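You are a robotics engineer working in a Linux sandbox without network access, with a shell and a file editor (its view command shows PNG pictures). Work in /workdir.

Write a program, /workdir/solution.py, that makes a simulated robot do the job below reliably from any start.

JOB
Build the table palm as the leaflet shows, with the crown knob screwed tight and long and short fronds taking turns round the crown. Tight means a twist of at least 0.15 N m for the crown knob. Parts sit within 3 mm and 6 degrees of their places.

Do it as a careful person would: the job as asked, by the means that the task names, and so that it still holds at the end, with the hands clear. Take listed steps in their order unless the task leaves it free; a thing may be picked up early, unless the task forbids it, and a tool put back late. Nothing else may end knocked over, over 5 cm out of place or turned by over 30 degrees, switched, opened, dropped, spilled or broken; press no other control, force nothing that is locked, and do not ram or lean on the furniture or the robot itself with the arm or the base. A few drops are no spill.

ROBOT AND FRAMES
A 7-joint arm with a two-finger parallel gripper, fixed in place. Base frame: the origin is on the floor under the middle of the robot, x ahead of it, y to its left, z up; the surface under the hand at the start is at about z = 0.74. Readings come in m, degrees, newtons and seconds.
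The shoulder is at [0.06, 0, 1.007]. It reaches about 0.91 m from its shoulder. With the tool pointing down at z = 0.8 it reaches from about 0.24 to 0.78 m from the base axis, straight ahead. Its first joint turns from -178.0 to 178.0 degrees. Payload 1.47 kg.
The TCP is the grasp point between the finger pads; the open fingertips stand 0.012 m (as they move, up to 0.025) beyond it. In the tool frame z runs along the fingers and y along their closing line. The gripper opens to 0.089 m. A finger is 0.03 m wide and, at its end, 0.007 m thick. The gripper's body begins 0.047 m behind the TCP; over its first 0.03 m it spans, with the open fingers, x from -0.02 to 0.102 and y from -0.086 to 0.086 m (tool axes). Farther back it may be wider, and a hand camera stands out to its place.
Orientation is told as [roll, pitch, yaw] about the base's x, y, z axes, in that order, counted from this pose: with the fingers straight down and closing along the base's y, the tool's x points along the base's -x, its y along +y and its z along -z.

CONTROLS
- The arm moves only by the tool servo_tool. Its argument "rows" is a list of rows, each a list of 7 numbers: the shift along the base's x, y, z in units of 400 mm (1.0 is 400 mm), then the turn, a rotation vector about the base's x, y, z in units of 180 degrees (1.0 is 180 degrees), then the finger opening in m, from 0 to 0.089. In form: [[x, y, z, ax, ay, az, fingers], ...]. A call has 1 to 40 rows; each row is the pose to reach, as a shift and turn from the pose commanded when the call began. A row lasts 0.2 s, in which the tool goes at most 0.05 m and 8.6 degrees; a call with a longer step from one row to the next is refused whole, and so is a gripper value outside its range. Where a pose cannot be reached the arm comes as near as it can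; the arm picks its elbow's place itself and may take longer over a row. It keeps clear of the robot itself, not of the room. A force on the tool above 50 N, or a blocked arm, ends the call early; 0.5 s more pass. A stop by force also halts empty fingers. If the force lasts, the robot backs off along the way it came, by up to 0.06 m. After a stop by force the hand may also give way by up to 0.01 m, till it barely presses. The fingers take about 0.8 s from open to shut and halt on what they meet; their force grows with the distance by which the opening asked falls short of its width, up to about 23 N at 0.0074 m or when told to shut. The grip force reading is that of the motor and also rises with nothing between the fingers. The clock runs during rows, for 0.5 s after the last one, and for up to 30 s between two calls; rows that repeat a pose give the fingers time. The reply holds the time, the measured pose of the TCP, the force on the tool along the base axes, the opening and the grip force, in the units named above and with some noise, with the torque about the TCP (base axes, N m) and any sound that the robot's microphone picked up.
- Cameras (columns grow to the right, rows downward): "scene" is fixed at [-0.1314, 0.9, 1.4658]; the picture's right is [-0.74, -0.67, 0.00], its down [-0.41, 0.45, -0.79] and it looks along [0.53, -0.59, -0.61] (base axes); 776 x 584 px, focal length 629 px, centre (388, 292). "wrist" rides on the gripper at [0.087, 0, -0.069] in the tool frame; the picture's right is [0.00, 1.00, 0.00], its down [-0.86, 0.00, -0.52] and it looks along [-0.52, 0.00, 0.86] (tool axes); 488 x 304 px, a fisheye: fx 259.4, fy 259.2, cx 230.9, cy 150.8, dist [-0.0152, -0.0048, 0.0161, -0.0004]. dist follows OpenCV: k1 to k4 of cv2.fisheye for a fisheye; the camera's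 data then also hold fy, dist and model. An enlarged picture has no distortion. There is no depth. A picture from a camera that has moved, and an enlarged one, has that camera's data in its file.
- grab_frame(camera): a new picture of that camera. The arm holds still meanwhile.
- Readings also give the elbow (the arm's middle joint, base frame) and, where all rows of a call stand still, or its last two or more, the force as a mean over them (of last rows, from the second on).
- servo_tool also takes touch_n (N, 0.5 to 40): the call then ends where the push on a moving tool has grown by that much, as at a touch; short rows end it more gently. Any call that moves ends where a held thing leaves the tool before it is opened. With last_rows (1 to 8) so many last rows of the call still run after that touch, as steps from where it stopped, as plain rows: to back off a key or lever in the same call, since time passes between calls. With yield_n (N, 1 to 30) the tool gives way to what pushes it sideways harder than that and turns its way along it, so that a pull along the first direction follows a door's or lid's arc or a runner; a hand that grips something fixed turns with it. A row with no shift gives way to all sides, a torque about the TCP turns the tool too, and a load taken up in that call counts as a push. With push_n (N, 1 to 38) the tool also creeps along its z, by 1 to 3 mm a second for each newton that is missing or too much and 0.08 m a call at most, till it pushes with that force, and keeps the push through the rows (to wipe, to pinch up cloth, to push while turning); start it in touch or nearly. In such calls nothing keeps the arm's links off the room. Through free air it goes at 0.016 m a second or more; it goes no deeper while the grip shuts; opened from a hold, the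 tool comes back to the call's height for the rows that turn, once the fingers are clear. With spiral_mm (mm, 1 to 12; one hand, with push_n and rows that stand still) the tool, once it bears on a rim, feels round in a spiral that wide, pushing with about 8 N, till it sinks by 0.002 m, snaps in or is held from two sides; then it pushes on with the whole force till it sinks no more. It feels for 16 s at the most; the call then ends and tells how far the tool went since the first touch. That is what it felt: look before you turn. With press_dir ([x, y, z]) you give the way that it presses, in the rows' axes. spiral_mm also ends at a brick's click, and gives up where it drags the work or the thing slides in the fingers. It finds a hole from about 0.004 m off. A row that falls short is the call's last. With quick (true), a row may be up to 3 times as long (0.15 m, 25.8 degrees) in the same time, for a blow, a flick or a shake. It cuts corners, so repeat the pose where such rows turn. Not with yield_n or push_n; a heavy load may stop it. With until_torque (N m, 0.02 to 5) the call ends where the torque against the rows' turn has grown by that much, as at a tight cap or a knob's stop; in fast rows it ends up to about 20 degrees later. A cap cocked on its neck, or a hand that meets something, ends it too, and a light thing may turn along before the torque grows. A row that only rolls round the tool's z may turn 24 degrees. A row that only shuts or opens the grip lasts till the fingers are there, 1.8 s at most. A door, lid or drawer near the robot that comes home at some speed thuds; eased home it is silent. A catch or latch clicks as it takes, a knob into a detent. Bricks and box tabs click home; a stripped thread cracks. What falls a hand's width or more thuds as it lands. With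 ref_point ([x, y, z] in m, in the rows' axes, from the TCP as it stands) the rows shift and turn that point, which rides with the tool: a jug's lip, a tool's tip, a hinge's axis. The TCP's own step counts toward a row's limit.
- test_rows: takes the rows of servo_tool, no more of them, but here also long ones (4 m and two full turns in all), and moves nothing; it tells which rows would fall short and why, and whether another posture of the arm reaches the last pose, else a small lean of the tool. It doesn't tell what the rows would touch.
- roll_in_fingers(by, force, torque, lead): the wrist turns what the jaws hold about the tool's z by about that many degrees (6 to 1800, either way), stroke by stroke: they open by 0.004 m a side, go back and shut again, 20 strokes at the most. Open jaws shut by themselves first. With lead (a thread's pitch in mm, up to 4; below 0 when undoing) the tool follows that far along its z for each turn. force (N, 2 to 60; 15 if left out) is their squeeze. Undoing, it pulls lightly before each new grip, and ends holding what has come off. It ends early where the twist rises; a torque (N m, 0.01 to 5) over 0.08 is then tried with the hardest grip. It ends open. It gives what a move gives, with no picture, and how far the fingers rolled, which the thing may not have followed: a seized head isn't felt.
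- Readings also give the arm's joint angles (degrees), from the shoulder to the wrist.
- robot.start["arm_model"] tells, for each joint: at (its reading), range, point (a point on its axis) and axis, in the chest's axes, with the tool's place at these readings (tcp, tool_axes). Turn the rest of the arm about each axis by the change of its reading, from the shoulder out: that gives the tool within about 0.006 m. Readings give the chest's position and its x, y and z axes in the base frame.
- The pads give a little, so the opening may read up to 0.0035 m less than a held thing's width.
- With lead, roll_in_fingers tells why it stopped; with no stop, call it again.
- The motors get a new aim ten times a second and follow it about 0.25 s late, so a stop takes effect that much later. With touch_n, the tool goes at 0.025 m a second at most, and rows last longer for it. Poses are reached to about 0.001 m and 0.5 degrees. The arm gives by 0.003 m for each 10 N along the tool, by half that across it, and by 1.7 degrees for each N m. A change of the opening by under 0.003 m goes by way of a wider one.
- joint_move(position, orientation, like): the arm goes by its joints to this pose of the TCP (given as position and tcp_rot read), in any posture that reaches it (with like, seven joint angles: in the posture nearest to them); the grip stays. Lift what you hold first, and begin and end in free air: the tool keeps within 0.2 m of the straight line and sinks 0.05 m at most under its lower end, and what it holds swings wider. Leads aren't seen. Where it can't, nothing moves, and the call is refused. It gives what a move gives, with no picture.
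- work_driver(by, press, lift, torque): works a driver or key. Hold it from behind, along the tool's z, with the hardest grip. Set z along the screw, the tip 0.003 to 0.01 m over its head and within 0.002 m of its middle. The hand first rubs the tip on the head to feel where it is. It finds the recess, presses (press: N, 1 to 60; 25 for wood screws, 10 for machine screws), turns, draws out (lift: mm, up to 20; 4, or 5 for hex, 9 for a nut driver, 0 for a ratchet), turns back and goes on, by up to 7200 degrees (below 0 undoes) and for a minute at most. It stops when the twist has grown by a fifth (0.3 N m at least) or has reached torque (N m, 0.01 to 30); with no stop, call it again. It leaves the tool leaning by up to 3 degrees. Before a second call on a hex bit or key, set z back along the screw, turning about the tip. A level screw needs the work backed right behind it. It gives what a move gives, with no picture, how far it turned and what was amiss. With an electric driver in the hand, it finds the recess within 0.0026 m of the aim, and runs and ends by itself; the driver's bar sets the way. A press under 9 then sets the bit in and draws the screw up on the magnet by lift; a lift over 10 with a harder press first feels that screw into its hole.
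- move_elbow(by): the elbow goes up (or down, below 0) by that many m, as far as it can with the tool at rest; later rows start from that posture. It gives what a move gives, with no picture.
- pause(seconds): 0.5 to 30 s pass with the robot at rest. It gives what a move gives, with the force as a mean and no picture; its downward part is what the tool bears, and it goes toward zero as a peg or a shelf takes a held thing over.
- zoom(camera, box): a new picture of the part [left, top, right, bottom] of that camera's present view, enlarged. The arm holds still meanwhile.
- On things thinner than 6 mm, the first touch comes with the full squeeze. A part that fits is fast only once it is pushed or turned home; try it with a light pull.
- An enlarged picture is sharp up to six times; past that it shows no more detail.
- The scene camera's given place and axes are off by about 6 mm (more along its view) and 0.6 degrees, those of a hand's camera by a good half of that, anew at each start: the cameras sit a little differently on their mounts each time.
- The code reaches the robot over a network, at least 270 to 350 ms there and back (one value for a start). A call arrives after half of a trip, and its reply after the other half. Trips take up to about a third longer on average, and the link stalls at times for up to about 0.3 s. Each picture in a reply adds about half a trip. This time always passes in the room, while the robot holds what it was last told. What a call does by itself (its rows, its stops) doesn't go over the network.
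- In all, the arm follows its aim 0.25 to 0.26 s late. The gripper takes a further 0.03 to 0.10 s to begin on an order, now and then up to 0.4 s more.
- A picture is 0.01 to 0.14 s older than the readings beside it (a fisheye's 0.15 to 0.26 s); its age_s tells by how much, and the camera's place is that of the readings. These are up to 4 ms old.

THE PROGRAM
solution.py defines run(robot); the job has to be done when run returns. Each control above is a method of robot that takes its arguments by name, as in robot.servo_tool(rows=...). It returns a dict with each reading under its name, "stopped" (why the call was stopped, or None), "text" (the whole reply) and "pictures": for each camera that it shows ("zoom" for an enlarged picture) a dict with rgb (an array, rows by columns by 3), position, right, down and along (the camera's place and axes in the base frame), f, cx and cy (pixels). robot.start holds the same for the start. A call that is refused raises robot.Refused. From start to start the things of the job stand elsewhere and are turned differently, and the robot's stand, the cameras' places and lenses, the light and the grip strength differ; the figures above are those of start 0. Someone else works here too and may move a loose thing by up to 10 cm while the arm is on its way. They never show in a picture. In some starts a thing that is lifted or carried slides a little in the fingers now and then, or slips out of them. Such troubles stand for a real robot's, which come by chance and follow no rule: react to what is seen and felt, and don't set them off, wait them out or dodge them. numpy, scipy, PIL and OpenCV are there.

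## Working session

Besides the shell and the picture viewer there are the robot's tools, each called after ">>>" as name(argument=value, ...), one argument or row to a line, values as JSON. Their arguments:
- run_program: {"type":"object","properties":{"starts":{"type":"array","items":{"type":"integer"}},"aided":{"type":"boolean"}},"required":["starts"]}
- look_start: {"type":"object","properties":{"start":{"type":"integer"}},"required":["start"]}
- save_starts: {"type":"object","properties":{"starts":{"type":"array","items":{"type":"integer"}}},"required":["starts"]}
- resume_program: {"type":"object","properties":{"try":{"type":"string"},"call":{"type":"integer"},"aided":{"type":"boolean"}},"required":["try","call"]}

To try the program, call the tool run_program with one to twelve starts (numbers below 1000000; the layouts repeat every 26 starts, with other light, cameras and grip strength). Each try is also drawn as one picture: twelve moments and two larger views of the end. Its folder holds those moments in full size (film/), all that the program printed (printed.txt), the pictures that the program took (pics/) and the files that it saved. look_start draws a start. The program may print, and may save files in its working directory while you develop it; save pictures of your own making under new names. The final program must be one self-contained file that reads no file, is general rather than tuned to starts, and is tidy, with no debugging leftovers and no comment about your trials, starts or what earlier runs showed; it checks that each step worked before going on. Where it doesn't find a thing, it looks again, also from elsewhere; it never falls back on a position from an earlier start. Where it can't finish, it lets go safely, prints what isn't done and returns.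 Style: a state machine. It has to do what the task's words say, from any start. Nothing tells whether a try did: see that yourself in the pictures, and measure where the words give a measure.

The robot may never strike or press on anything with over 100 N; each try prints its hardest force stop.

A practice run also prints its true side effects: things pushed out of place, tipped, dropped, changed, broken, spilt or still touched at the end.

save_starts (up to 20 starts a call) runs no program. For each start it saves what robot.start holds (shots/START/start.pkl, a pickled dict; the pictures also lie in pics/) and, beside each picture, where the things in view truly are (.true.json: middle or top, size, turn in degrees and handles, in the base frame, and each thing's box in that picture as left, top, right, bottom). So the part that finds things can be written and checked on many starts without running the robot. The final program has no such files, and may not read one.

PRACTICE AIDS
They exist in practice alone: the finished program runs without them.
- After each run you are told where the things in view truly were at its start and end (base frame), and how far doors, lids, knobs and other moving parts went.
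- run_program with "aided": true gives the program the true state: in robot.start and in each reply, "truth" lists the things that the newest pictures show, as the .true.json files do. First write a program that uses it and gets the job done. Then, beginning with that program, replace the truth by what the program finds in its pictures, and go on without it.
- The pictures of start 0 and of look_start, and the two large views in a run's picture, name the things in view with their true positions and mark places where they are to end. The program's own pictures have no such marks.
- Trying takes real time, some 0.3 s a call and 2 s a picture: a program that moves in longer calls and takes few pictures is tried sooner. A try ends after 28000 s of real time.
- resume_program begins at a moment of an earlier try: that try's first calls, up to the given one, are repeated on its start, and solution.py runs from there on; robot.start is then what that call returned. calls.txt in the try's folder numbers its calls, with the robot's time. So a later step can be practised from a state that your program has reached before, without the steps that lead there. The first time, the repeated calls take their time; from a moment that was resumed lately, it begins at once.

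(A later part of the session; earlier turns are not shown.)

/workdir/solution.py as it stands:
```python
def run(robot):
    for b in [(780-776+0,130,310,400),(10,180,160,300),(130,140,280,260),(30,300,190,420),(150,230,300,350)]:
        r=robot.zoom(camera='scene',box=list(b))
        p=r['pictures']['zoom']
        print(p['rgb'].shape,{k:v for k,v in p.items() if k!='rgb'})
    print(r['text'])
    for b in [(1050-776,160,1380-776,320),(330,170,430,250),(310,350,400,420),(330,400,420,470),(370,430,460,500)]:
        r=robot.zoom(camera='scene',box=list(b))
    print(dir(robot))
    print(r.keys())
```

View /tmp/a.png

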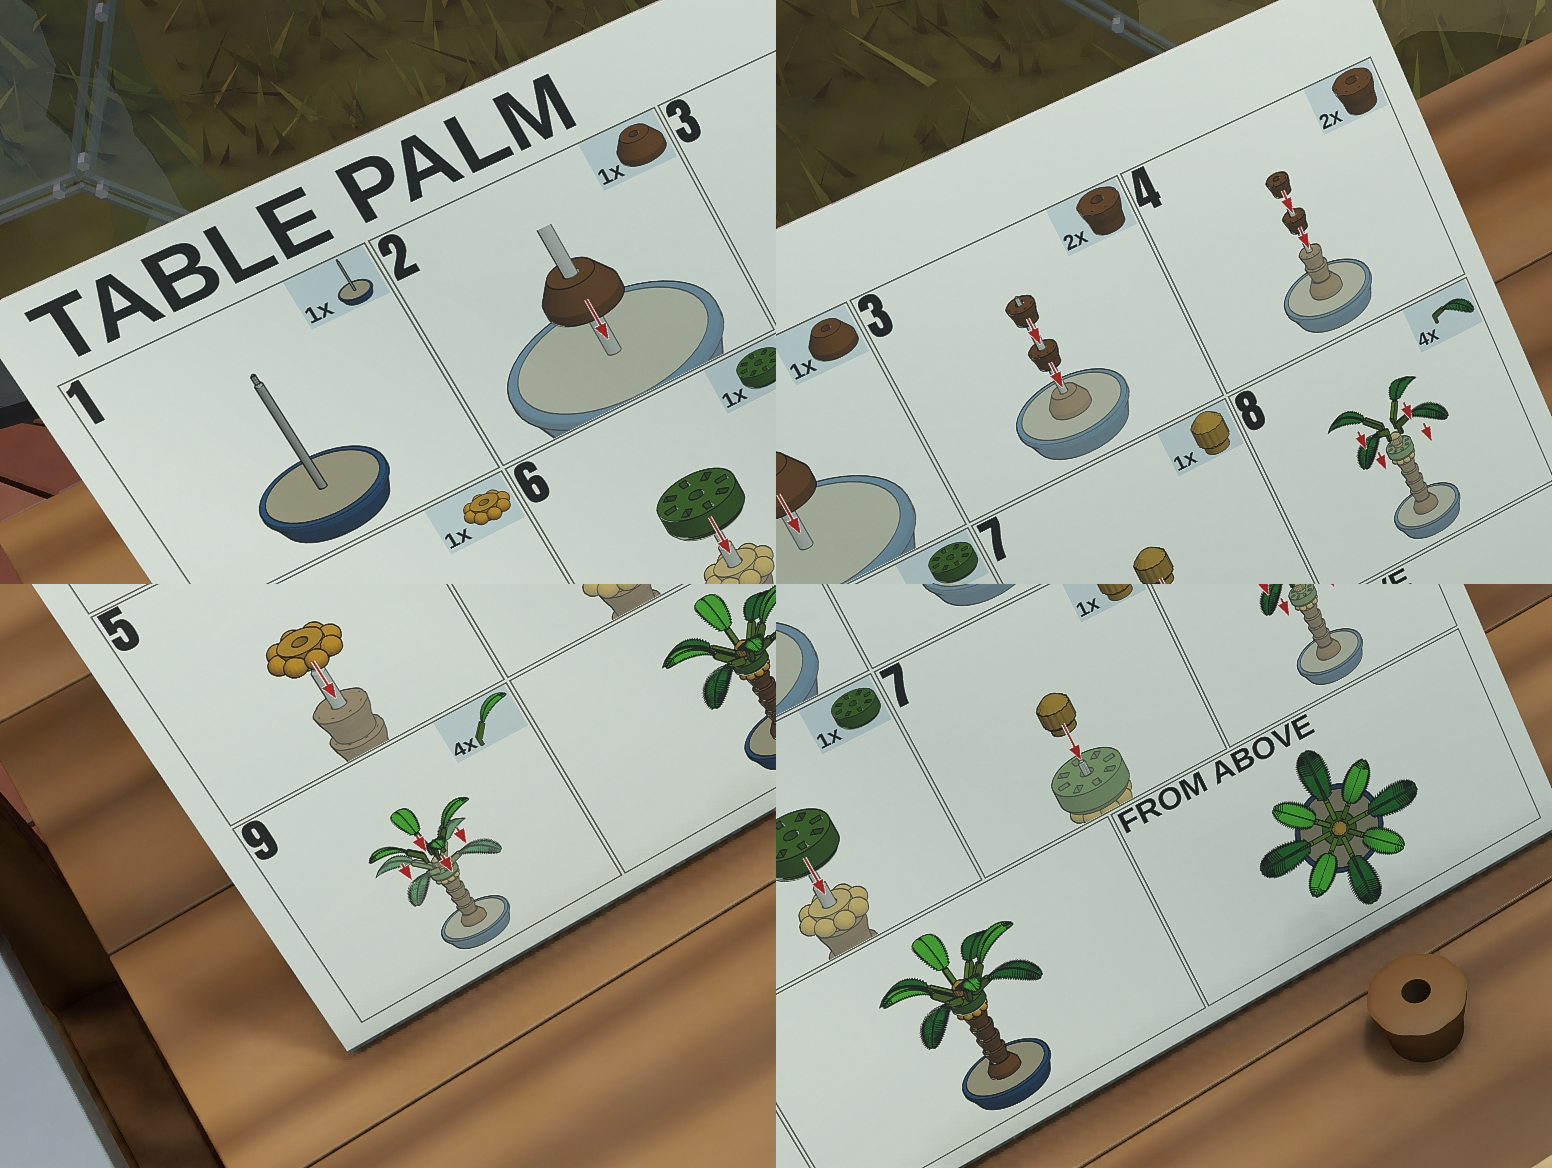

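View /tmp/b.png

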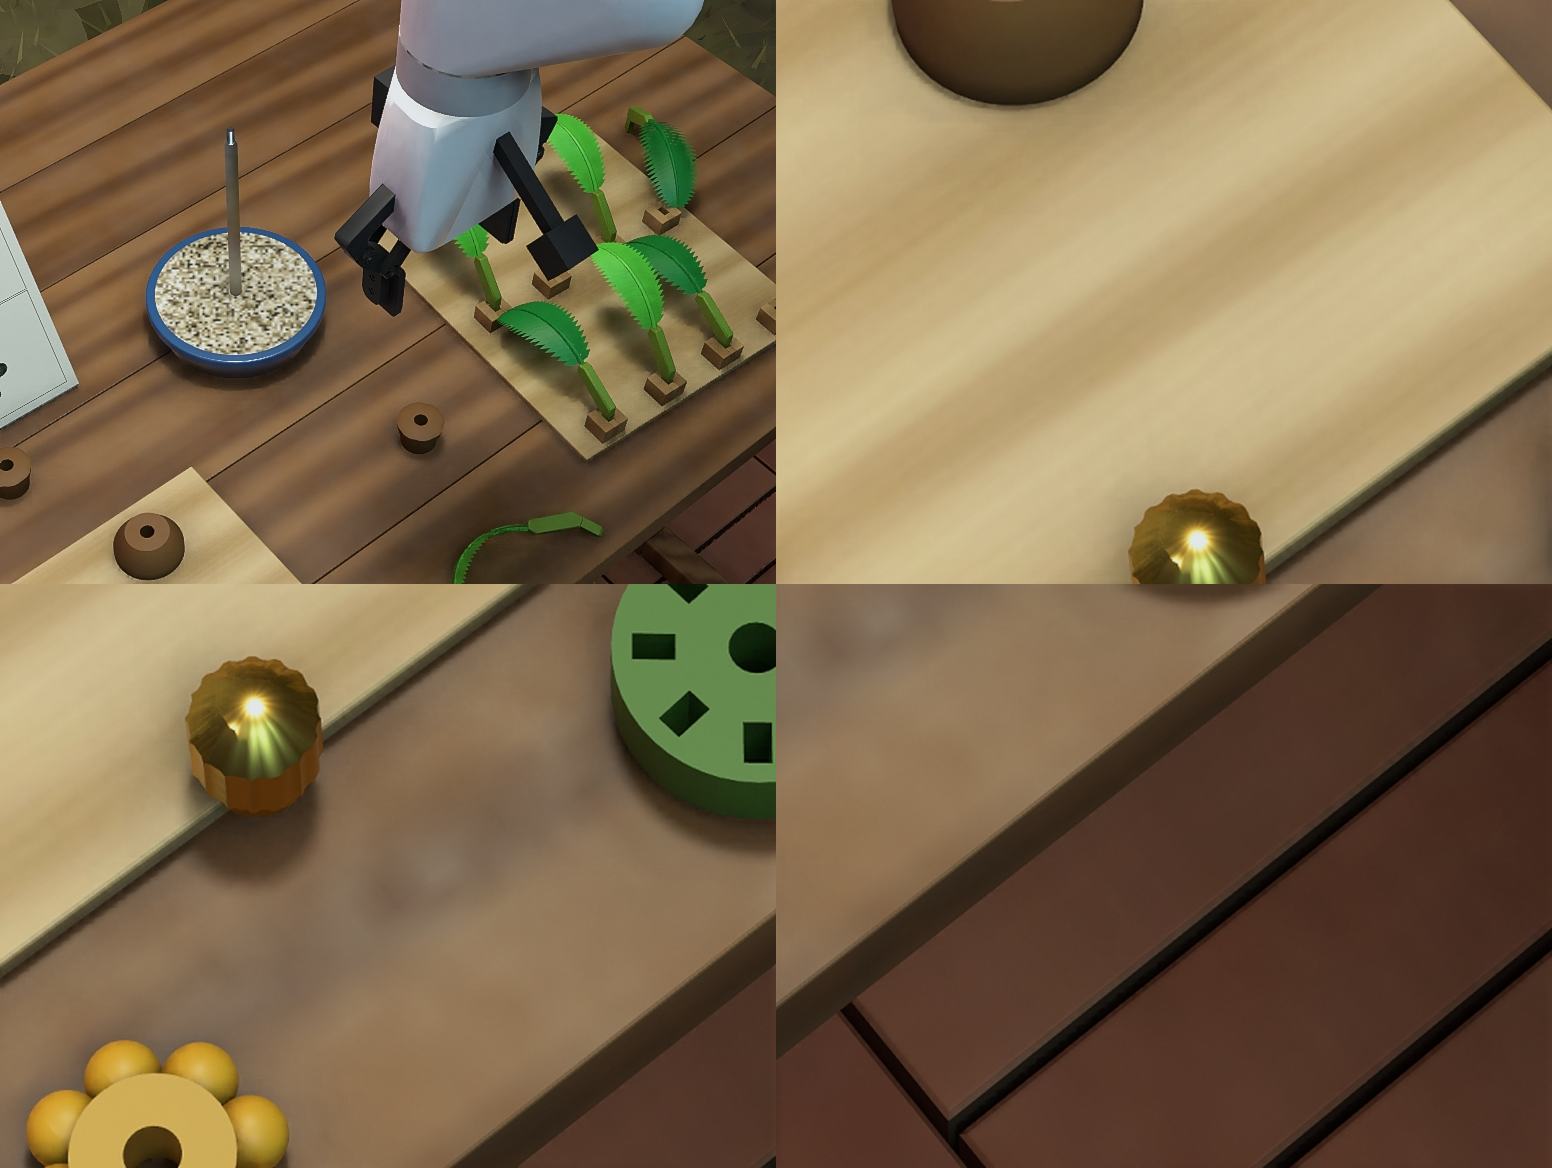

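```bash
mkdir -p /workdir/dev; cd /workdir; cat > dev/lib0.py <<'E'
import numpy as np, pickle, time
from scipy.spatial.transform import Rotation as Rot
R0=np.diag([-1.,1,-1])
def unit(v): v=np.asarray(v,float); return v/np.linalg.norm(v)
def rpy(r,p,y): return Rot.from_euler('xyz',[r,p,y],degrees=True).as_matrix()@R0
CAMP=np.array([0.087,0,-0.069]); CAMR=np.array([[0,1,0],[-0.8554,0,-0.518],[-0.518,0,0.8554]]).T
class A:
    def __init__(s,robot):
        s.r=robot; s.take(robot.start); s.g=0.089; s.log=[]
    def take(s,d):
        if 'position' in d:
            s.p=np.array(d['position']); s.R=rpy(*d['tcp_rot']); s.q=np.array(d['joint angles']); s.d=d
        return d
    def go(s,p,R=None,g=None,step=0.045,hold=0,**k):
        R=s.R if R is None else R
        if g is not None: s.g=g
        while True:
            dp=np.array(p)-s.p; rv=Rot.from_matrix(R@s.R.T).as_rotvec(degrees=True)
            n=int(max(1,np.ceil(np.linalg.norm(dp)/step),np.ceil(np.linalg.norm(rv)/8.4)))
            rows=[list(dp*(i+1)/n/0.4)+list(rv*(i+1)/n/180)+[s.g] for i in range(min(n,40))]
            rows+= [rows[-1]]*hold
            d=s.take(s.r.servo_tool(rows=rows[:40],**k))
            if n<=40 or d['stopped']: return d
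    def jm(s,p,R,like=None):
        e=Rot.from_matrix(R@R0.T).as_euler('xyz',degrees=True)
        k={} if like is None else dict(like=list(like))
        return s.take(s.r.joint_move(position=list(map(float,p)),orientation=list(map(float,e)),**k))
    def zoomat(s,cam,P,half,tag=''):
        P=np.array(P)
        if cam=='wrist':
            c=s.r.start['pictures']['wrist']
            v=(s.R@CAMR).T@(P-s.p-s.R@CAMP); r=np.hypot(v[0],v[1]); th=np.arctan2(r,v[2]); u=c['f']*th*v[:2]/max(r,1e-9)+[c['cx'],c['cy']]; W,H=488,304
            h=c['f']*half/np.linalg.norm(v)
        else:
            c=s.r.start['pictures']['scene']; v=np.array([c['right'],c['down'],c['along']])@(P-c['position']); u=c['f']*v[:2]/v[2]+[c['cx'],c['cy']]; W,H=776,584
            h=c['f']*half/v[2]
        box=[max(0,u[0]-h),max(0,u[1]-h*H/W),min(W,u[0]+h),min(H,u[1]+h*H/W)]
        d=s.r.zoom(camera=cam,box=[int(round(b)) for b in box])
        s.log.append(dict(tag=tag,cam=cam,box=box,p=s.p,R=s.R,q=s.q,pic=d['pictures']['zoom'],truth=d.get('truth'),opening=s.d['opening']))
        return d
    def save(s,n='log.pkl'): pickle.dump(s.log,open(n,'wb'))
def toolR(z,x):
    z=unit(z); x=unit(np.array(x)-z*np.dot(x,z)); return np.array([x,np.cross(z,x),z]).T
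E
cat dev/lib0.py > solution.py; cat >> solution.py <<'E'
def run(robot):
    a=A(robot)
    c=robot.start['pictures']['scene']
    t=time.time()
    d=a.go([0.3,0.45,1.1]); print(d['text'], d.keys(), d.get('pictures',{}).keys(), time.time()-t)
    v=unit(a.p+[0,0,0.05]-c['position'])
    z=unit(np.array([0,0,-1.])-v*np.dot([0,0,-1],v))
    print(v,z)
    R1=toolR(z,np.cross(v,z))
    R2=toolR(z,v)
    R3=toolR(z,-np.cross(v,z))
    for R in (R3,R2):
        d=a.jm([0.3,0.45,1.1],R); print(d['text'])
        for g in (0.089,0.035,0.008):
            d=a.go(a.p,g=g,hold=1); print(d['text'])
            a.zoomat('scene',a.p-a.R[:,2]*0.07,0.16)
            a.zoomat('scene',a.p-a.R[:,2]*0.02,0.075)
            if R is R2:
                d=robot.grab_frame(camera='wrist'); print(d['text'])
                a.zoomat('wrist',a.p,0.05)
    print(time.time()-t)
    a.save()
E
```

```text
(no output)
```

>>> run_program(
  starts=[0],
  aided=true,
)

```text
start 0: the program ran to its end; ended at 29 s after 27 calls; force stops 0; side effects: none; picture: runs/003_start0/film.png
truly, at the start (base frame, m): weighted palm pot middle [0.567, 0.175, 0.851], turned 162.0 degrees; trunk foot middle [0.361, 0.423, 0.761], turned 94.0 degrees; trunk section middle [0.446, 0.347, 0.761], turned -179.0 degrees; trunk section middle [0.557, 0.385, 0.753], turned 161.0 degrees; trunk section middle [0.318, 0.33, 0.761], turned -145.0 degrees; trunk section middle [0.243, 0.602, 0.753], turned -34.0 degrees; coconut ring middle [0.382, 0.206, 0.748], turned -93.0 degrees; slotted crown middle [0.275, 0.434, 0.757], turned 73.0 degrees; long frond middle [0.344, 0.025, 0.775], turned -2.0 degrees; short frond middle [0.292, 0.142, 0.75], turned -153.0 degrees; long frond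 middle [0.339, -0.105, 0.775], turned -2.0 degrees; short frond middle [0.329, -0.039, 0.794], turned -2.0 degrees; long frond middle [0.503, -0.313, 0.768], turned 157.0 degrees; short frond middle [0.412, -0.31, 0.752], turned -167.0 degrees; long frond middle [0.336, -0.17, 0.775], turned -2.0 degrees; short frond middle [0.466, -0.11, 0.794], turned -2.0 degrees
truly, at the end (base frame, m): weighted palm pot middle [0.567, 0.175, 0.851], turned 162.0 degrees; trunk foot middle [0.361, 0.423, 0.761], turned 94.0 degrees; trunk section middle [0.446, 0.347, 0.761], turned -179.0 degrees; trunk section middle [0.557, 0.385, 0.753], turned 161.0 degrees; trunk section middle [0.318, 0.33, 0.761], turned -145.0 degrees; trunk section middle [0.243, 0.602, 0.753], turned -34.0 degrees; coconut ring middle [0.382, 0.206, 0.748], turned -93.0 degrees; slotted crown middle [0.275, 0.434, 0.757], turned 73.0 degrees; long frond middle [0.344, 0.025, 0.775], turned -2.0 degrees; short frond middle [0.292, 0.142, 0.75], turned -153.0 degrees; long frond middle [0.339, -0.105, 0.775], turned -2.0 degrees; short frond middle [0.329, -0.039, 0.794], turned -2.0 degrees; long frond middle [0.503, -0.313, 0.768], turned 157.0 degrees; short frond middle [0.412, -0.31, 0.752], turned -167.0 degrees; long frond middle [0.336, -0.17, 0.775], turned -2.0 degrees; short frond middle [0.466, -0.11, 0.794], turned -2.0 degrees
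0.0, 0.01, 0.26]
moment: [-0.02, -0.02, 0.01]
opening: 0.0345
grasp_force: 0.1
joint angles: [165.4, -64.0, -67.0, 96.0, -42.7, 87.5, -130.0]
elbow: [0.3196, -0.0171, 1.1553]
joints allow a turn about the tool's z of: [350.0, -50.0]
chest position: [-0.0, -0.0, 1.0072]
chest axes: [[1.0, 0.0, 0.0], [0.0, 1.0, 0.0], [0.0, 0.0, 1.0]]
time: 11.4
position: [0.3001, 0.4498, 1.1002]
tcp_rot: [26.6, 0.0, 43.9]
wrist_force: [0.1, -0.2, -0.5]
mean force: [0.05, -0.17, 0.24]
moment: [0.0, 0.02, -0.01]
opening: 0.007
grasp_force: 0.0
joint angles: [165.4, -64.0, -67.0, 96.0, -42.7, 87.5, -130.0]
elbow: [0.3175, -0.0157, 1.1535]
joints allow a turn about the tool's z of: [350.0, -50.0]
chest position: [-0.0, -0.0, 1.0072]
chest axes: [[1.0, 0.0, 0.0], [0.0, 1.0, 0.0], [0.0, 0.0, 1.0]]
time: 17.7
position: [0.3, 0.45, 1.0998]
tcp_rot: [0.2, -27.0, 133.8]
wrist_force: [0.5, -1.1, -0.2]
moment: [-0.02, -0.05, 0.02]
opening: 0.007
grasp_force: 0.0
joint angles: [71.6, 2.0, -22.0, 97.4, 28.1, 79.4, 90.8]
elbow: [0.0968, 0.0501, 1.299]
chest position: [-0.0, -0.0, 1.0072]
chest axes: [[1.0, 0.0, 0.0], [0.0, 1.0, 0.0], [0.0, 0.0, 1.0]]
time: 19.7
position: [0.2998, 0.4501, 1.1]
tcp_rot: [0.2, -27.0, 133.9]
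wrist_force: [-0.5, 1.6, -0.4]
mean force: [-0.04, -0.01, 0.04]
moment: [-0.03, -0.04, -0.01]
opening: 0.0887
grasp_force: 0.1
joint angles: [71.6, 1.9, -22.0, 97.4, 28.1, 79.4, 90.8]
elbow: [0.0987, 0.0489, 1.299]
joints allow a turn about the tool's z of: [80.0, -260.0]
chest position: [-0.0, -0.0, 1.0072]
chest axes: [[1.0, 0.0, 0.0], [0.0, 1.0, 0.0], [0.0, 0.0, 1.0]]
taken
time: 23.4
position: [0.2998, 0.4501, 1.1]
tcp_rot: [0.2, -27.0, 133.9]
wrist_force: [-0.1, 0.4, 0.0]
mean force: [0.14, -0.1, 0.04]
moment: [-0.05, 0.04, 0.02]
opening: 0.0354
grasp_force: 0.0
joint angles: [71.6, 1.9, -22.0, 97.4, 28.1, 79.4, 90.8]
elbow: [0.0987, 0.0489, 1.299]
joints allow a turn about the tool's z of: [80.0, -260.0]
chest position: [-0.0, -0.0, 1.0072]
chest axes: [[1.0, 0.0, 0.0], [0.0, 1.0, 0.0], [0.0, 0.0, 1.0]]
taken
time: 26.9
position: [0.2998, 0.4501, 1.1]
tcp_rot: [0.2, -27.0, 133.9]
wrist_force: [0.4, -0.6, 0.1]
mean force: [-0.22, 0.15, 0.22]
moment: [-0.03, 0.03, 0.01]
opening: 0.0089
grasp_force: 0.1
joint angles: [71.6, 1.9, -22.0, 97.4, 28.1, 79.4, 90.8]
elbow: [0.0987, 0.0489, 1.299]
joints allow a turn about the tool's z of: [80.0, -260.0]
chest position: [-0.0, -0.0, 1.0072]
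chest axes: [[1.0, 0.0, 0.0], [0.0, 1.0, 0.0], [0.0, 0.0, 1.0]]
taken
50.51857304573059
```

```bash
cd /workdir; ls runs/003_start0 runs/003_start0/pics | tr '\n' ' '; head -14 runs/003_start0/printed.txt; cat > dev/mont.py <<'E'
import sys,numpy as np
from PIL import Image, ImageDraw
def mont(ims,cols,out,labels=None,scale=1):
    ims=[Image.fromarray(i) if isinstance(i,np.ndarray) else (Image.open(i) if isinstance(i,str) else i) for i in ims]
    if scale!=1: ims=[i.resize((int(i.width*scale),int(i.height*scale)),Image.LANCZOS) for i in ims]
    w=max(i.width for i in ims);h=max(i.height for i in ims);rows=-(-len(ims)//cols)
    M=Image.new('RGB',(w*cols,h*rows));d=ImageDraw.Draw(M)
    for k,i in enumerate(ims):
        M.paste(i,((k%cols)*w,(k//cols)*h))
        if labels: d.text(((k%cols)*w+3,(k//cols)*h+3),str(labels[k]),fill=(255,255,0))
    M.save(out)
if __name__=='__main__':
    fs=sys.argv[4:]; mont(fs,int(sys.argv[2]),sys.argv[1],[f.split('/')[-1][:-4] for f in fs],float(sys.argv[3]))
E
python3 - <<'E'
import pickle,sys,numpy as np,cv2
sys.path.insert(0,'dev')
from mont import mont
L=pickle.load(open('runs/003_start0/log.pkl','rb'))
def grid(e,ax,step):
    p=e['pic'];im=p['rgb'].copy();Rc=np.array([p['right'],p['down'],p['along']])
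    def pr(t):
        v=Rc@(e['p']+e['R']@t-p['position']);return tuple(np.round(p['f']*v[:2]/v[2]+[p['cx'],p['cy']]).astype(int))
    for a in np.arange(-0.12,0.121,step):
        for z in np.arange(-0.24,0.041,step):
            t=np.zeros(3);t[ax]=a;t[2]=z
            cv2.circle(im,pr(t),3 if abs(a)+abs(z)<1e-6 else 1,(255,0,0) if abs(a)<1e-6 or abs(z)<1e-6 else (255,255,0),-1)
    return im
S=[e for e in L if e['cam']=='scene']
mont([grid(S[2],0,0.02),grid(S[5],0,0.01),grid(S[6],1,0.02),grid(S[11],1,0.01)],2,'/tmp/a.png')
E
```

```text
runs/003_start0: calls.txt film film.png log.pkl pics printed.txt solution.py  runs/003_start0/pics: 000_scene.json 000_scene.png 000_wrist.json 000_wrist.png 005_zoom.json 005_zoom.png 006_zoom.json 006_zoom.png 008_zoom.json 008_zoom.png 009_zoom.json 009_zoom.png 012_zoom.json 012_zoom.png 013_zoom.json 013_zoom.png 017_zoom.json 017_zoom.png 018_zoom.json 018_zoom.png 019_wrist.json 019_wrist.png 020_zoom.json 020_zoom.png 023_zoom.json 023_zoom.png 024_zoom.json 024_zoom.png 025_wrist.json 025_wrist.png 026_zoom.json 026_zoom.png 028_zoom.json 028_zoom.png 029_zoom.json 029_zoom.png 030_wrist.json 030_wrist.png 031_zoom.json 031_zoom.png time: 2.1
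position: [0.302, 0.4487, 1.1009]
tcp_rot: [-0.1, -0.1, 0.0]
wrist_force: [-0.6, 0.0, -0.5]
moment: [-0.03, 0.0, 0.01]
opening: 0.0888
grasp_force: 0.0
joint angles: [74.6, 7.1, -14.1, 86.6, 1.6, 86.5, -119.5]
elbow: [0.0938, 0.0812, 1.2916]
joints allow a turn about the tool's z of: [300.0, -50.0]
chest position: [-0.0, -0.0, 1.0072]
chest axes: [[1.0, 0.0, 0.0], [0.0, 1.0, 0.0], [0.0, 0.0, 1.0]] dict_keys(['stopped', 'text', 'time', 'position', 'tcp_rot', 'wrist_force', 'moment', 'opening', 'grasp_force', 'joint angles', 'elbow', "joints allow a turn about the tool's z of", 'chest position', 'chest axes', 'truth', 'pictures']) dict_keys([]) 1.1852364540100098
[ 0.61872047 -0.64427445 -0.44955024] [-0.31138468  0.32424528 -0.89325505]
time: 5.0
```

View /tmp/a.png

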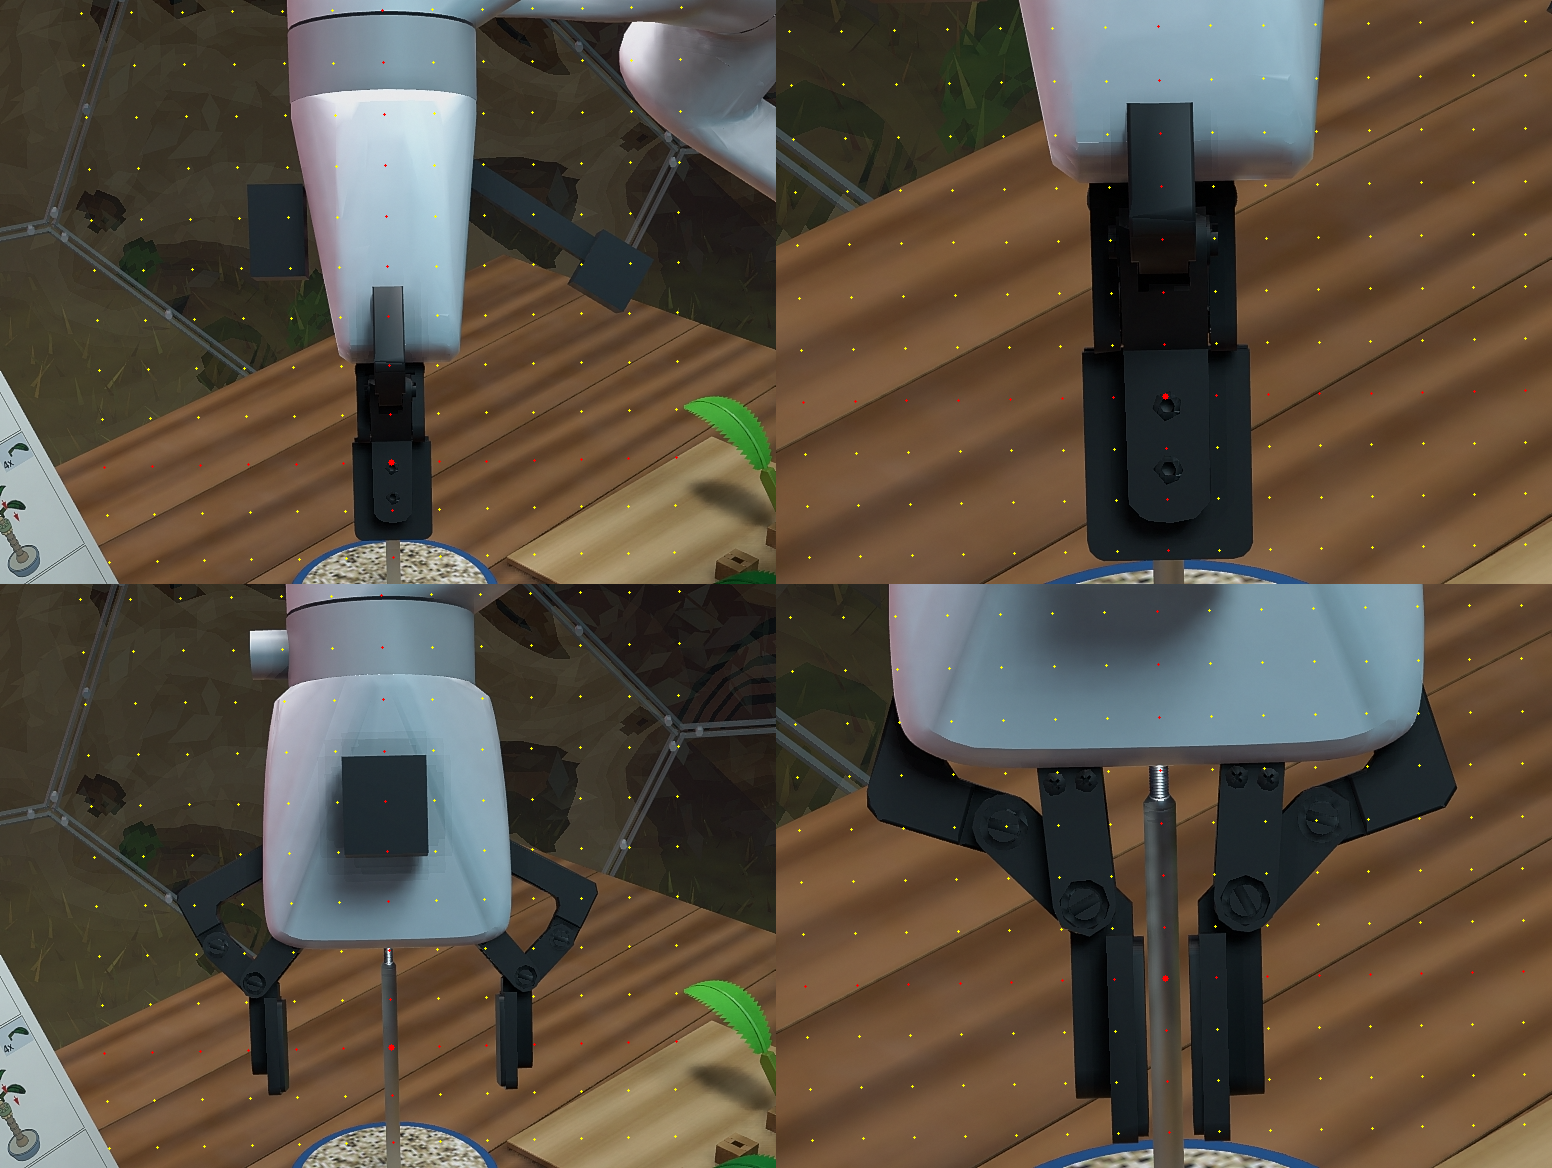

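```bash
cd /workdir; python3 - <<'E'
import pickle,numpy as np,sys
sys.path.insert(0,'dev')
from lib0 import *
np.set_printoptions(precision=4,suppress=True,linewidth=200)
for s in range(13):
    d=pickle.load(open(f'shots/{s}/start.pkl','rb'))
    w=d['pictures']['wrist'];c=d['pictures']['scene']
    R=rpy(*d['tcp_rot'])
    print(s,d['position'],d['tcp_rot'],d['chest position'],d['joint angles'],'| w',R.T@(w['position']-d['position']),R.T@w['along'],w['f'],w['cx'],w['cy'],'| s',c['position'],c['f'])
    m=d['arm_model'];P=np.array(m['point']);A_=np.array(m['axis']);q=np.array(m['at'])
    if s<3:
        tcp=np.array(m['tcp']);T=np.array(m['tool_axes']).T
        for i in range(6,-1,-1):
            Rr=Rot.from_rotvec(-np.radians(q[i])*unit(A_[i])).as_matrix()
            for j in range(i+1,7):
                P[j]=Rr@(P[j]-P[i])+P[i];A_[j]=Rr@A_[j]
            tcp=Rr@(tcp-P[i])+P[i];T=Rr@T
        print(P.round(4).tolist(),A_.round(3).tolist(),tcp,T.round(3).tolist(),m['range'])
E
```

```text
0 [0.4161, 0.2026, 1.0202] [0.0, 0.0, 0.0] [-0.0, -0.0, 1.0072] [64.9, -15.7, -31.6, 121.9, -8.6, 71.8, -143.0] | w [ 0.0867 -0.0009 -0.0692] [-0.518  -0.0002  0.8554] 259.4 230.9 150.8 | s [-0.1314  0.9     1.4658] 629.1
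[[0.06, 0.0, 0.0], [0.06, 0.0, 0.0], [0.06, 0.0, 0.293], [0.1125, 0.0, 0.293], [0.0351, -0.0, 0.6355], [0.0351, -0.0, 0.6355], [-0.0409, -0.0, 0.7325]] [[0.0, 0.0, 1.0], [0.0, 1.0, 0.0], [-0.0, -0.0, 1.0], [0.0, 1.0, 0.0], [-0.0, -0.0, 1.0], [0.0, 1.0, -0.0], [0.0, 0.0, 1.0]] [-0.0409 -0.      0.8823] [[-1.0, -0.0, 0.0], [0.0, -1.0, 0.0], [0.0, 0.0, 1.0]] [[-175.0, 175.0], [-116.0, 118.0], [-175.0, 175.0], [-3.0, 181.0], [-175.0, 175.0], [-95.0, 178.0], [-175.0, 175.0]]
1 [0.3084, 0.2797, 1.0075] [0.0, 0.0, 0.0] [-0.0, 0.0001, 1.0071] [47.7, -19.8, 0.6, 130.1, 0.2, 69.8, -131.8] | w [ 0.0872 -0.0005 -0.0695] [-0.5159 -0.0017  0.8566] 259.4 230.9 150.8 | s [0.2584 0.7123 1.7044] 491.3
[[0.06, 0.0, 0.0], [0.06, 0.0, 0.0], [0.06, -0.0001, 0.293], [0.1125, -0.0, 0.293], [0.0349, 0.0, 0.6354], [0.0349, 0.0, 0.6354], [-0.0411, -0.0, 0.7325]] [[0.0, 0.0, 1.0], [0.0, 1.0, 0.0], [0.0, 0.0, 1.0], [0.0, 1.0, 0.0], [-0.0, -0.0, 1.0], [0.0, 1.0, 0.0], [-0.0, -0.0, 1.0]] [-0.0411 -0.      0.8823] [[-1.0, -0.0, -0.0], [0.0, -1.0, -0.0], [-0.0, -0.0, 1.0]] [[-175.0, 175.0], [-116.0, 118.0], [-175.0, 175.0], [-3.0, 181.0], [-175.0, 175.0], [-95.0, 178.0], [-175.0, 175.0]]
2 [0.3991, -0.2346, 1.048] [0.0, 0.0, 0.0] [-0.0002, 0.0001, 1.0069] [-40.1, -13.1, 4.8, 117.3, 1.1, 75.7, 144.3] | w [ 0.087  -0.0008 -0.069 ] [-0.5169  0.0011  0.8561] 259.4 230.9 150.8 | s [0.0351 1.0111 1.8991] 765.5
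[[0.06, 0.0, 0.0], [0.06, 0.0, 0.0], [0.06, 0.0, 0.293], [0.1125, -0.0, 0.293], [0.035, -0.0, 0.6354], [0.035, -0.0, 0.6354], [-0.041, 0.0001, 0.7324]] [[0.0, 0.0, 1.0], [-0.0, 1.0, 0.0], [-0.0, -0.0, 1.0], [-0.0, 1.0, 0.0], [0.0, 0.0, 1.0], [0.0, 1.0, -0.0], [0.0, 0.0, 1.0]] [-0.041   0.0001  0.8822] [[-1.0, -0.0, 0.0], [0.0, -1.0, 0.0], [0.0, 0.0, 1.0]] [[-175.0, 175.0], [-116.0, 118.0], [-175.0, 175.0], [-3.0, 181.0], [-175.0, 175.0], [-95.0, 178.0], [-175.0, 175.0]]
3 [0.4536, 0.0918, 1.039] [0.0, 0.0, 0.0] [-0.0, -0.0001, 1.0069] [54.8, -18.5, -36.1, 120.0, -11.1, 75.4, -157.1] | w [ 0.0865 -0.001  -0.0691] [-0.5169 -0.0005  0.856 ] 259.4 230.9 150.8 | s [0.208  0.9348 1.5486] 636.7
4 [0.4427, -0.1343, 1.0439] [0.0, 0.0, 0.0] [0.0001, 0.0001, 1.0071] [-44.7, -15.6, 22.3, 119.1, 6.0, 75.4, 155.3] | w [ 0.0869 -0.0007 -0.0695] [-0.5185  0.0004  0.8551] 259.4 230.9 150.8 | s [0.1564 0.8492 1.433 ] 597.2
5 [0.3606, -0.0467, 1.1032] [0.0, 0.0, 0.0] [0.0002, 0.0001, 1.0069] [69.6, -58.1, -41.1, 121.2, -35.5, 105.9, -146.2] | w [ 0.0873 -0.0009 -0.0689] [-0.5175 -0.0008  0.8557] 259.4 230.9 150.8 | s [-0.0164  0.8007  1.5844] 581.7
6 [0.4799, -0.0059, 0.9966] [0.0, 0.0, 0.0] [0.0, -0.0, 1.007] [83.4, -39.7, -67.4, 120.8, -36.8, 79.4, -150.3] | w [ 0.086  -0.0002 -0.069 ] [-0.5181  0.0017  0.8553] 259.4 230.9 150.8 | s [0.0575 1.0586 1.9124] 712.5
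7 [0.3855, 0.3426, 1.0067] [0.0, 0.0, 0.0] [-0.0003, 0.0001, 1.0071] [43.9, -0.7, 2.5, 111.2, 0.0, 69.5, -133.6] | w [ 0.0857  0.0005 -0.069 ] [-0.5165  0.0012  0.8563] 259.4 230.9 150.8 | s [-0.0227  0.781   1.6226] 672.1
8 [0.3006, 0.3287, 1.0767] [0.0, 0.0, 0.0] [0.0001, 0.0001, 1.0069] [52.5, -13.9, 1.1, 113.4, 0.3, 80.5, -126.5] | w [ 0.0871  0.0007 -0.0694] [-0.5172  0.001   0.8559] 259.4 230.9 150.8 | s [0.0298 1.056  1.4942] 688.0
9 [0.4405, 0.1856, 1.0193] [0.0, 0.0, 0.0] [-0.0, 0.0001, 1.0069] [85.0, -18.3, -52.3, 119.1, -15.1, 72.9, -141.3] | w [ 0.0875 -0.0003 -0.0693] [-0.5172 -0.0001  0.8559] 259.4 230.9 150.8 | s [0.0022 0.6792 1.7183] 636.8
10 [0.4427, 0.0683, 1.0131] [0.0, 0.0, 0.0] [0.0, 0.0, 1.0071] [86.7, -42.0, -58.7, 124.4, -35.3, 82.3, -138.7] | w [ 0.0878 -0.0002 -0.0692] [-0.5167  0.0008  0.8562] 259.4 230.9 150.8 | s [-0.0112  0.8261  1.5034] 725.5
11 [0.4039, 0.2256, 1.0768] [0.0, 0.0, 0.0] [0.0002, 0.0001, 1.0067] [52.8, -13.8, -17.1, 112.6, -4.1, 80.6, -143.1] | w [ 0.0859  0.0004 -0.0693] [-0.5183 -0.0011  0.8553] 259.4 230.9 150.8 | s [-0.0718  0.9016  1.4601] 645.4
12 [0.3496, 0.3611, 1.0037] [0.0, 0.0, 0.0] [-0.0, -0.0001, 1.0069] [50.0, -2.6, 1.3, 113.8, 0.1, 68.8, -128.8] | w [ 0.0874 -0.0001 -0.0692] [-0.5158  0.0006  0.8567] 259.4 230.9 150.8 | s [ 0.0204 -0.5734  1.5107] 631.4
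```

```bash
cd /workdir; cat >> dev/lib0.py <<'E'
JP=np.array([[0.06,0,0],[0.06,0,0],[0.06,0,0.293],[0.1125,0,0.293],[0.035,0,0.6355],[0.035,0,0.6355],[-0.041,0,0.7325]])+[0,0,1.007]
JA=np.array([[0,0,1.],[0,1,0],[0,0,1],[0,1,0],[0,0,1],[0,1,0],[0,0,1]])
TCP0=np.array([-0.041,0,0.8823+1.007]); TR0=np.diag([-1.,-1,1])
LO=np.array([-175,-116,-175,-3,-175,-95,-175.]);HI=np.array([175,118,175,181,175,178,175.])
def fk(q):
    R=np.eye(3);t=np.zeros(3);P=[];Ax=[]
    for i in range(7):
        P.append(R@JP[i]+t);Ax.append(R@JA[i]);a=np.radians(q[i]);c,s=np.cos(a),np.sin(a)
        M=np.array([[c,-s,0],[s,c,0],[0,0,1]]) if i%2==0 else np.array([[c,0,s],[0,1,0],[-s,0,c]])
        t=t+R@(JP[i]-M@JP[i]);R=R@M
    return R@TCP0+t,R@TR0,np.array(P),np.array(Ax)
def ik(p,R,q0,it=60):
    q=np.array(q0,float)
    for k in range(it):
        pp,RR,P,Ax=fk(q);e=np.r_[p-pp,0.3*Rot.from_matrix(R@RR.T).as_rotvec()]
        if np.linalg.norm(e)<3e-4: return q
        J=np.vstack([np.cross(Ax,pp-P).T,0.3*Ax.T])
        dq=np.degrees(J.T@np.linalg.solve(J@J.T+1e-4*np.eye(6),e))
        q=np.clip(q+dq*min(1,25/np.abs(dq).max()),LO+4,HI-4)
    return None
def bestq(p,R,qnow):
    az=np.degrees(np.arctan2(p[1],p[0]-0.06));best=None
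    for s in [qnow]+[[az+d,10,-d,100,0,70,q7] for d in (0,-30,30) for q7 in (-140,0,140)]:
        q=ik(np.array(p),R,s)
        if q is None: continue
        P=fk(q)[2]
        if P[3:,2].min()<0.86: continue
        c=np.abs(q-qnow).max()/100+abs(q[2])/40+abs(q[4])/100
        if best is None or c<best[0]: best=(c,q)
    return None if best is None else best[1]
def view(P,dist,az,tilt,roll=0):
    az,t=np.radians([az,tilt]);al=np.array([np.cos(az)*np.sin(t),np.sin(az)*np.sin(t),-np.cos(t)])
    right=np.array([np.sin(az),-np.cos(az),0]);down=np.cross(al,right)
    Rc=Rot.from_rotvec(al*np.radians(roll)).as_matrix()@np.array([right,down,al]).T
    R=Rc@CAMR.T;R=Rot.from_matrix(R).as_matrix()
    return np.array(P)-al*dist-R@CAMP,R
def goto(a,p,R):
    q=bestq(p,R,a.q)
    if q is None: return False
    try:
        if np.abs(q-a.q).max()>70:
            if a.p[2]<1.0: a.go([a.p[0],a.p[1],1.02])
            ph=np.array([p[0],p[1],max(p[2],1.02)]);qh=ik(ph,R,q)
            if qh is None: return False
            a.jm(ph,R,qh)
        a.go(p,R,hold=2)
    except a.r.Refused as e:
        print('refused',e);return False
    return np.linalg.norm(a.p-p)<0.01
E
cat dev/lib0.py > solution.py; cat >> solution.py <<'E'
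def run(robot):
    a=A(robot)
    T=robot.start['truth']
    T=T['things'] if isinstance(T,dict) else T
    pot=np.array(T[0]['centre']);pot[2]=0.78
    a.go([a.p[0],a.p[1],1.05])
    for az,tilt,dist,roll in [(20,10,0.32,0),(-40,25,0.3,0),(80,25,0.3,0),(20,-20,0.33,0),(20,30,0.25,70),(20,30,0.25,-70),(-40,-20,0.34,0),(80,-20,0.34,0)]:
        p,R=view(pot,dist,az,tilt,roll)
        if goto(a,p,R):
            a.zoomat('wrist',pot,0.11,'pot')
    for nm,P in (('long',[0.344,0.025,0.785]),('short',[0.466,-0.11,0.8])):
        for az,tilt,dist,roll in [(-2,0,0.24,90),(-92,40,0.22,0),(-92,15,0.22,0),(88,25,0.22,0),(-2,30,0.24,90),(-2,-25,0.24,90),(-45,30,0.22,45)]:
            if nm=='long' and az==-92 and tilt==40: az=-80
            p,R=view(P,dist,az,tilt,roll)
            if goto(a,p,R):
                a.zoomat('wrist',P,0.08,nm)
    a.go([a.p[0],a.p[1],1.05])
    a.save()
    print([(e['tag']) for e in a.log])
E
```

```text
(no output)
```

>>> run_program(
  starts=[0],
  aided=true,
)

```text
start 0: the program ran to its end; ended at 134 s after 68 calls; force stops 0; side effects: none; picture: runs/004_start0/film.png
truly, at the start (base frame, m): weighted palm pot middle [0.567, 0.175, 0.851], turned 162.0 degrees; trunk foot middle [0.361, 0.423, 0.761], turned 94.0 degrees; trunk section middle [0.446, 0.347, 0.761], turned -179.0 degrees; trunk section middle [0.557, 0.385, 0.753], turned 161.0 degrees; trunk section middle [0.318, 0.33, 0.761], turned -145.0 degrees; trunk section middle [0.243, 0.602, 0.753], turned -34.0 degrees; coconut ring middle [0.382, 0.206, 0.748], turned -93.0 degrees; slotted crown middle [0.275, 0.434, 0.757], turned 73.0 degrees; long frond middle [0.344, 0.025, 0.775], turned -2.0 degrees; short frond middle [0.292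, 0.142, 0.75], turned -153.0 degrees; long frond middle [0.339, -0.105, 0.775], turned -2.0 degrees; short frond middle [0.329, -0.039, 0.794], turned -2.0 degrees; long frond middle [0.503, -0.313, 0.768], turned 157.0 degrees; short frond middle [0.412, -0.31, 0.752], turned -167.0 degrees; long frond middle [0.336, -0.17, 0.775], turned -2.0 degrees; short frond middle [0.466, -0.11, 0.794], turned -2.0 degrees
truly, at the end (base frame, m): weighted palm pot middle [0.567, 0.175, 0.851], turned 162.0 degrees; trunk foot middle [0.361, 0.423, 0.761], turned 94.0 degrees; trunk section middle [0.446, 0.347, 0.761], turned -179.0 degrees; trunk section middle [0.557, 0.385, 0.753], turned 161.0 degrees; trunk section middle [0.318, 0.33, 0.761], turned -145.0 degrees; trunk section middle [0.243, 0.602, 0.753], turned -34.0 degrees; coconut ring middle [0.382, 0.206, 0.748], turned -93.0 degrees; slotted crown middle [0.275, 0.434, 0.757], turned 73.0 degrees; long frond middle [0.344, 0.025, 0.775], turned -2.0 degrees; short frond middle [0.292, 0.142, 0.75], turned -153.0 degrees; long frond middle [0.339, -0.105, 0.775], turned -2.0 degrees; short frond middle [0.329, -0.039, 0.794], turned -2.0 degrees; long frond middle [0.503, -0.313, 0.768], turned 157.0 degrees; short frond middle [0.412, -0.31, 0.752], turned -167.0 degrees; long frond middle [0.336, -0.17, 0.775], turned -2.0 degrees; short frond middle [0.466, -0.11, 0.794], turned -2.0 degrees
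refused it found no way there; nothing moved
['pot', 'pot', 'pot', 'pot', 'pot', 'pot', 'pot', 'pot', 'long', 'long', 'long', 'long', 'long', 'long', 'short', 'short', 'short', 'short', 'short', 'short', 'short']
```

```bash
cd /workdir; python3 - <<'E'
import pickle,sys,numpy as np,cv2
sys.path.insert(0,'dev')
from mont import mont
np.set_printoptions(precision=4,suppress=True,linewidth=200)
L=pickle.load(open('runs/004_start0/log.pkl','rb'))
for e in L:
    w=e['pic'];print(e['tag'],e['R'].T@(w['position']-e['p']),e['R'].T@w['along'],e['R'].T@w['right'],w['f'],w['cx'],w['cy'],w['rgb'].shape,np.round(e['box']))
mont([e['pic']['rgb'] for e in L[:3]+L[8:]],4,'/tmp/a.png',list(range(3))+list(range(8,21)))
E
```

```text
pot [ 0.0867  0.0006 -0.0695] [-0.5164  0.0015  0.8563] [-0.0004  1.     -0.0019] 674.2 245.0 240.4 (488, 488, 3) [142.  97. 319. 207.]
pot [ 0.0873  0.0008 -0.0688] [-0.5169 -0.0007  0.856 ] [-0.0006  1.      0.0005] 625.7 245.1 245.9 (488, 488, 3) [136.  91. 325. 209.]
pot [ 0.0862  0.0003 -0.0696] [-0.5169  0.0006  0.8561] [ 0.001   1.     -0.0002] 618.5 247.9 244.7 (488, 488, 3) [134.  91. 325. 210.]
pot [ 0.0865  0.0012 -0.0694] [-0.5173  0.0006  0.8558] [-0.0013  1.     -0.0016] 696.1 243.4 244.7 (488, 488, 3) [145.  97. 317. 204.]
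pot [ 0.0873  0.0006 -0.0689] [-0.5159 -0.0007  0.8567] [-0.0003  1.      0.0006] 503.8 249.8 248.0 (488, 488, 3) [115.  78. 342. 220.]
pot [ 0.0856  0.0001 -0.0698] [-0.5171  0.0015  0.8559] [ 0.0003  1.     -0.0016] 494.8 241.0 233.3 (488, 488, 3) [117.  84. 347. 227.]
pot [ 0.0872  0.0006 -0.069 ] [-0.5168  0.0003  0.8561] [-0.0001  1.     -0.0003] 714.7 243.4 241.6 (488, 488, 3) [147.  99. 315. 204.]
pot [ 0.0858  0.0004 -0.0694] [-0.5179  0.0004  0.8554] [-0.001   1.     -0.0011] 714.7 243.4 244.7 (488, 488, 3) [147.  98. 315. 203.]
long [ 0.0874 -0.     -0.0689] [-0.5166 -0.0022  0.8562] [-0.0013  1.      0.0019] 696.1 246.6 247.6 (488, 488, 3) [144.  96. 316. 203.]
long [ 0.0874  0.0001 -0.0684] [-0.5175  0.0002  0.8557] [-0.0009  1.     -0.0008] 622.5 235.0 243.3 (488, 488, 3) [139.  92. 329. 210.]
long [ 0.0872 -0.0001 -0.069 ] [-0.5157 -0.001   0.8568] [-0.0013  1.      0.0004] 625.7 247.9 246.0 (488, 488, 3) [135.  91. 324. 209.]
long [ 0.0865  0.0001 -0.0697] [-0.5184  0.0008  0.8551] [ 0.0011  1.     -0.0003] 621.7 235.0 245.9 (488, 488, 3) [139.  91. 329. 209.]
long [ 0.0872  0.0004 -0.069 ] [-0.5179 -0.0019  0.8555] [-0.0011  1.      0.0016] 691.1 242.1 249.0 (488, 488, 3) [145.  95. 318. 203.]
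long [ 0.0872  0.0001 -0.0687] [-0.5165 -0.002   0.8562] [-0.002   0.9999  0.0012] 690.7 241.9 237.5 (488, 488, 3) [145.  99. 318. 207.]
short [ 0.0869 -0.0003 -0.069 ] [-0.5161 -0.0013  0.8566] [-0.0006  1.      0.0011] 682.9 251.2 244.7 (488, 488, 3) [141.  96. 316. 205.]
short [ 0.0871 -0.0001 -0.0683] [-0.5177 -0.0011  0.8556] [-0.0012  1.0001  0.0004] 632.7 236.2 239.1 (488, 488, 3) [140.  94. 327. 211.]
short [ 0.0871  0.0001 -0.0688] [-0.5157 -0.0005  0.8568] [-0.0009  1.      0.0001] 633.1 245.1 248.7 (488, 488, 3) [137.  91. 324. 207.]
short [ 0.0864  0.0002 -0.0699] [-0.5173  0.0009  0.8557] [ 0.0005  1.     -0.0008] 621.7 237.8 240.6 (488, 488, 3) [138.  93. 328. 211.]
short [ 0.0876 -0.0001 -0.069 ] [-0.5164 -0.001   0.8563] [-0.0012  1.      0.0004] 696.1 243.4 244.7 (488, 488, 3) [145.  97. 317. 204.]
short [ 0.0872 -0.     -0.069 ] [-0.5166 -0.0018  0.8562] [-0.0018  1.      0.001 ] 691.7 241.9 243.1 (488, 488, 3) [145.  97. 318. 205.]
short [ 0.0871  0.0001 -0.0684] [-0.5165 -0.0007  0.8563] [-0.0013  1.      0.    ] 629.4 240.7 247.3 (488, 488, 3) [138.  91. 326. 208.]
```

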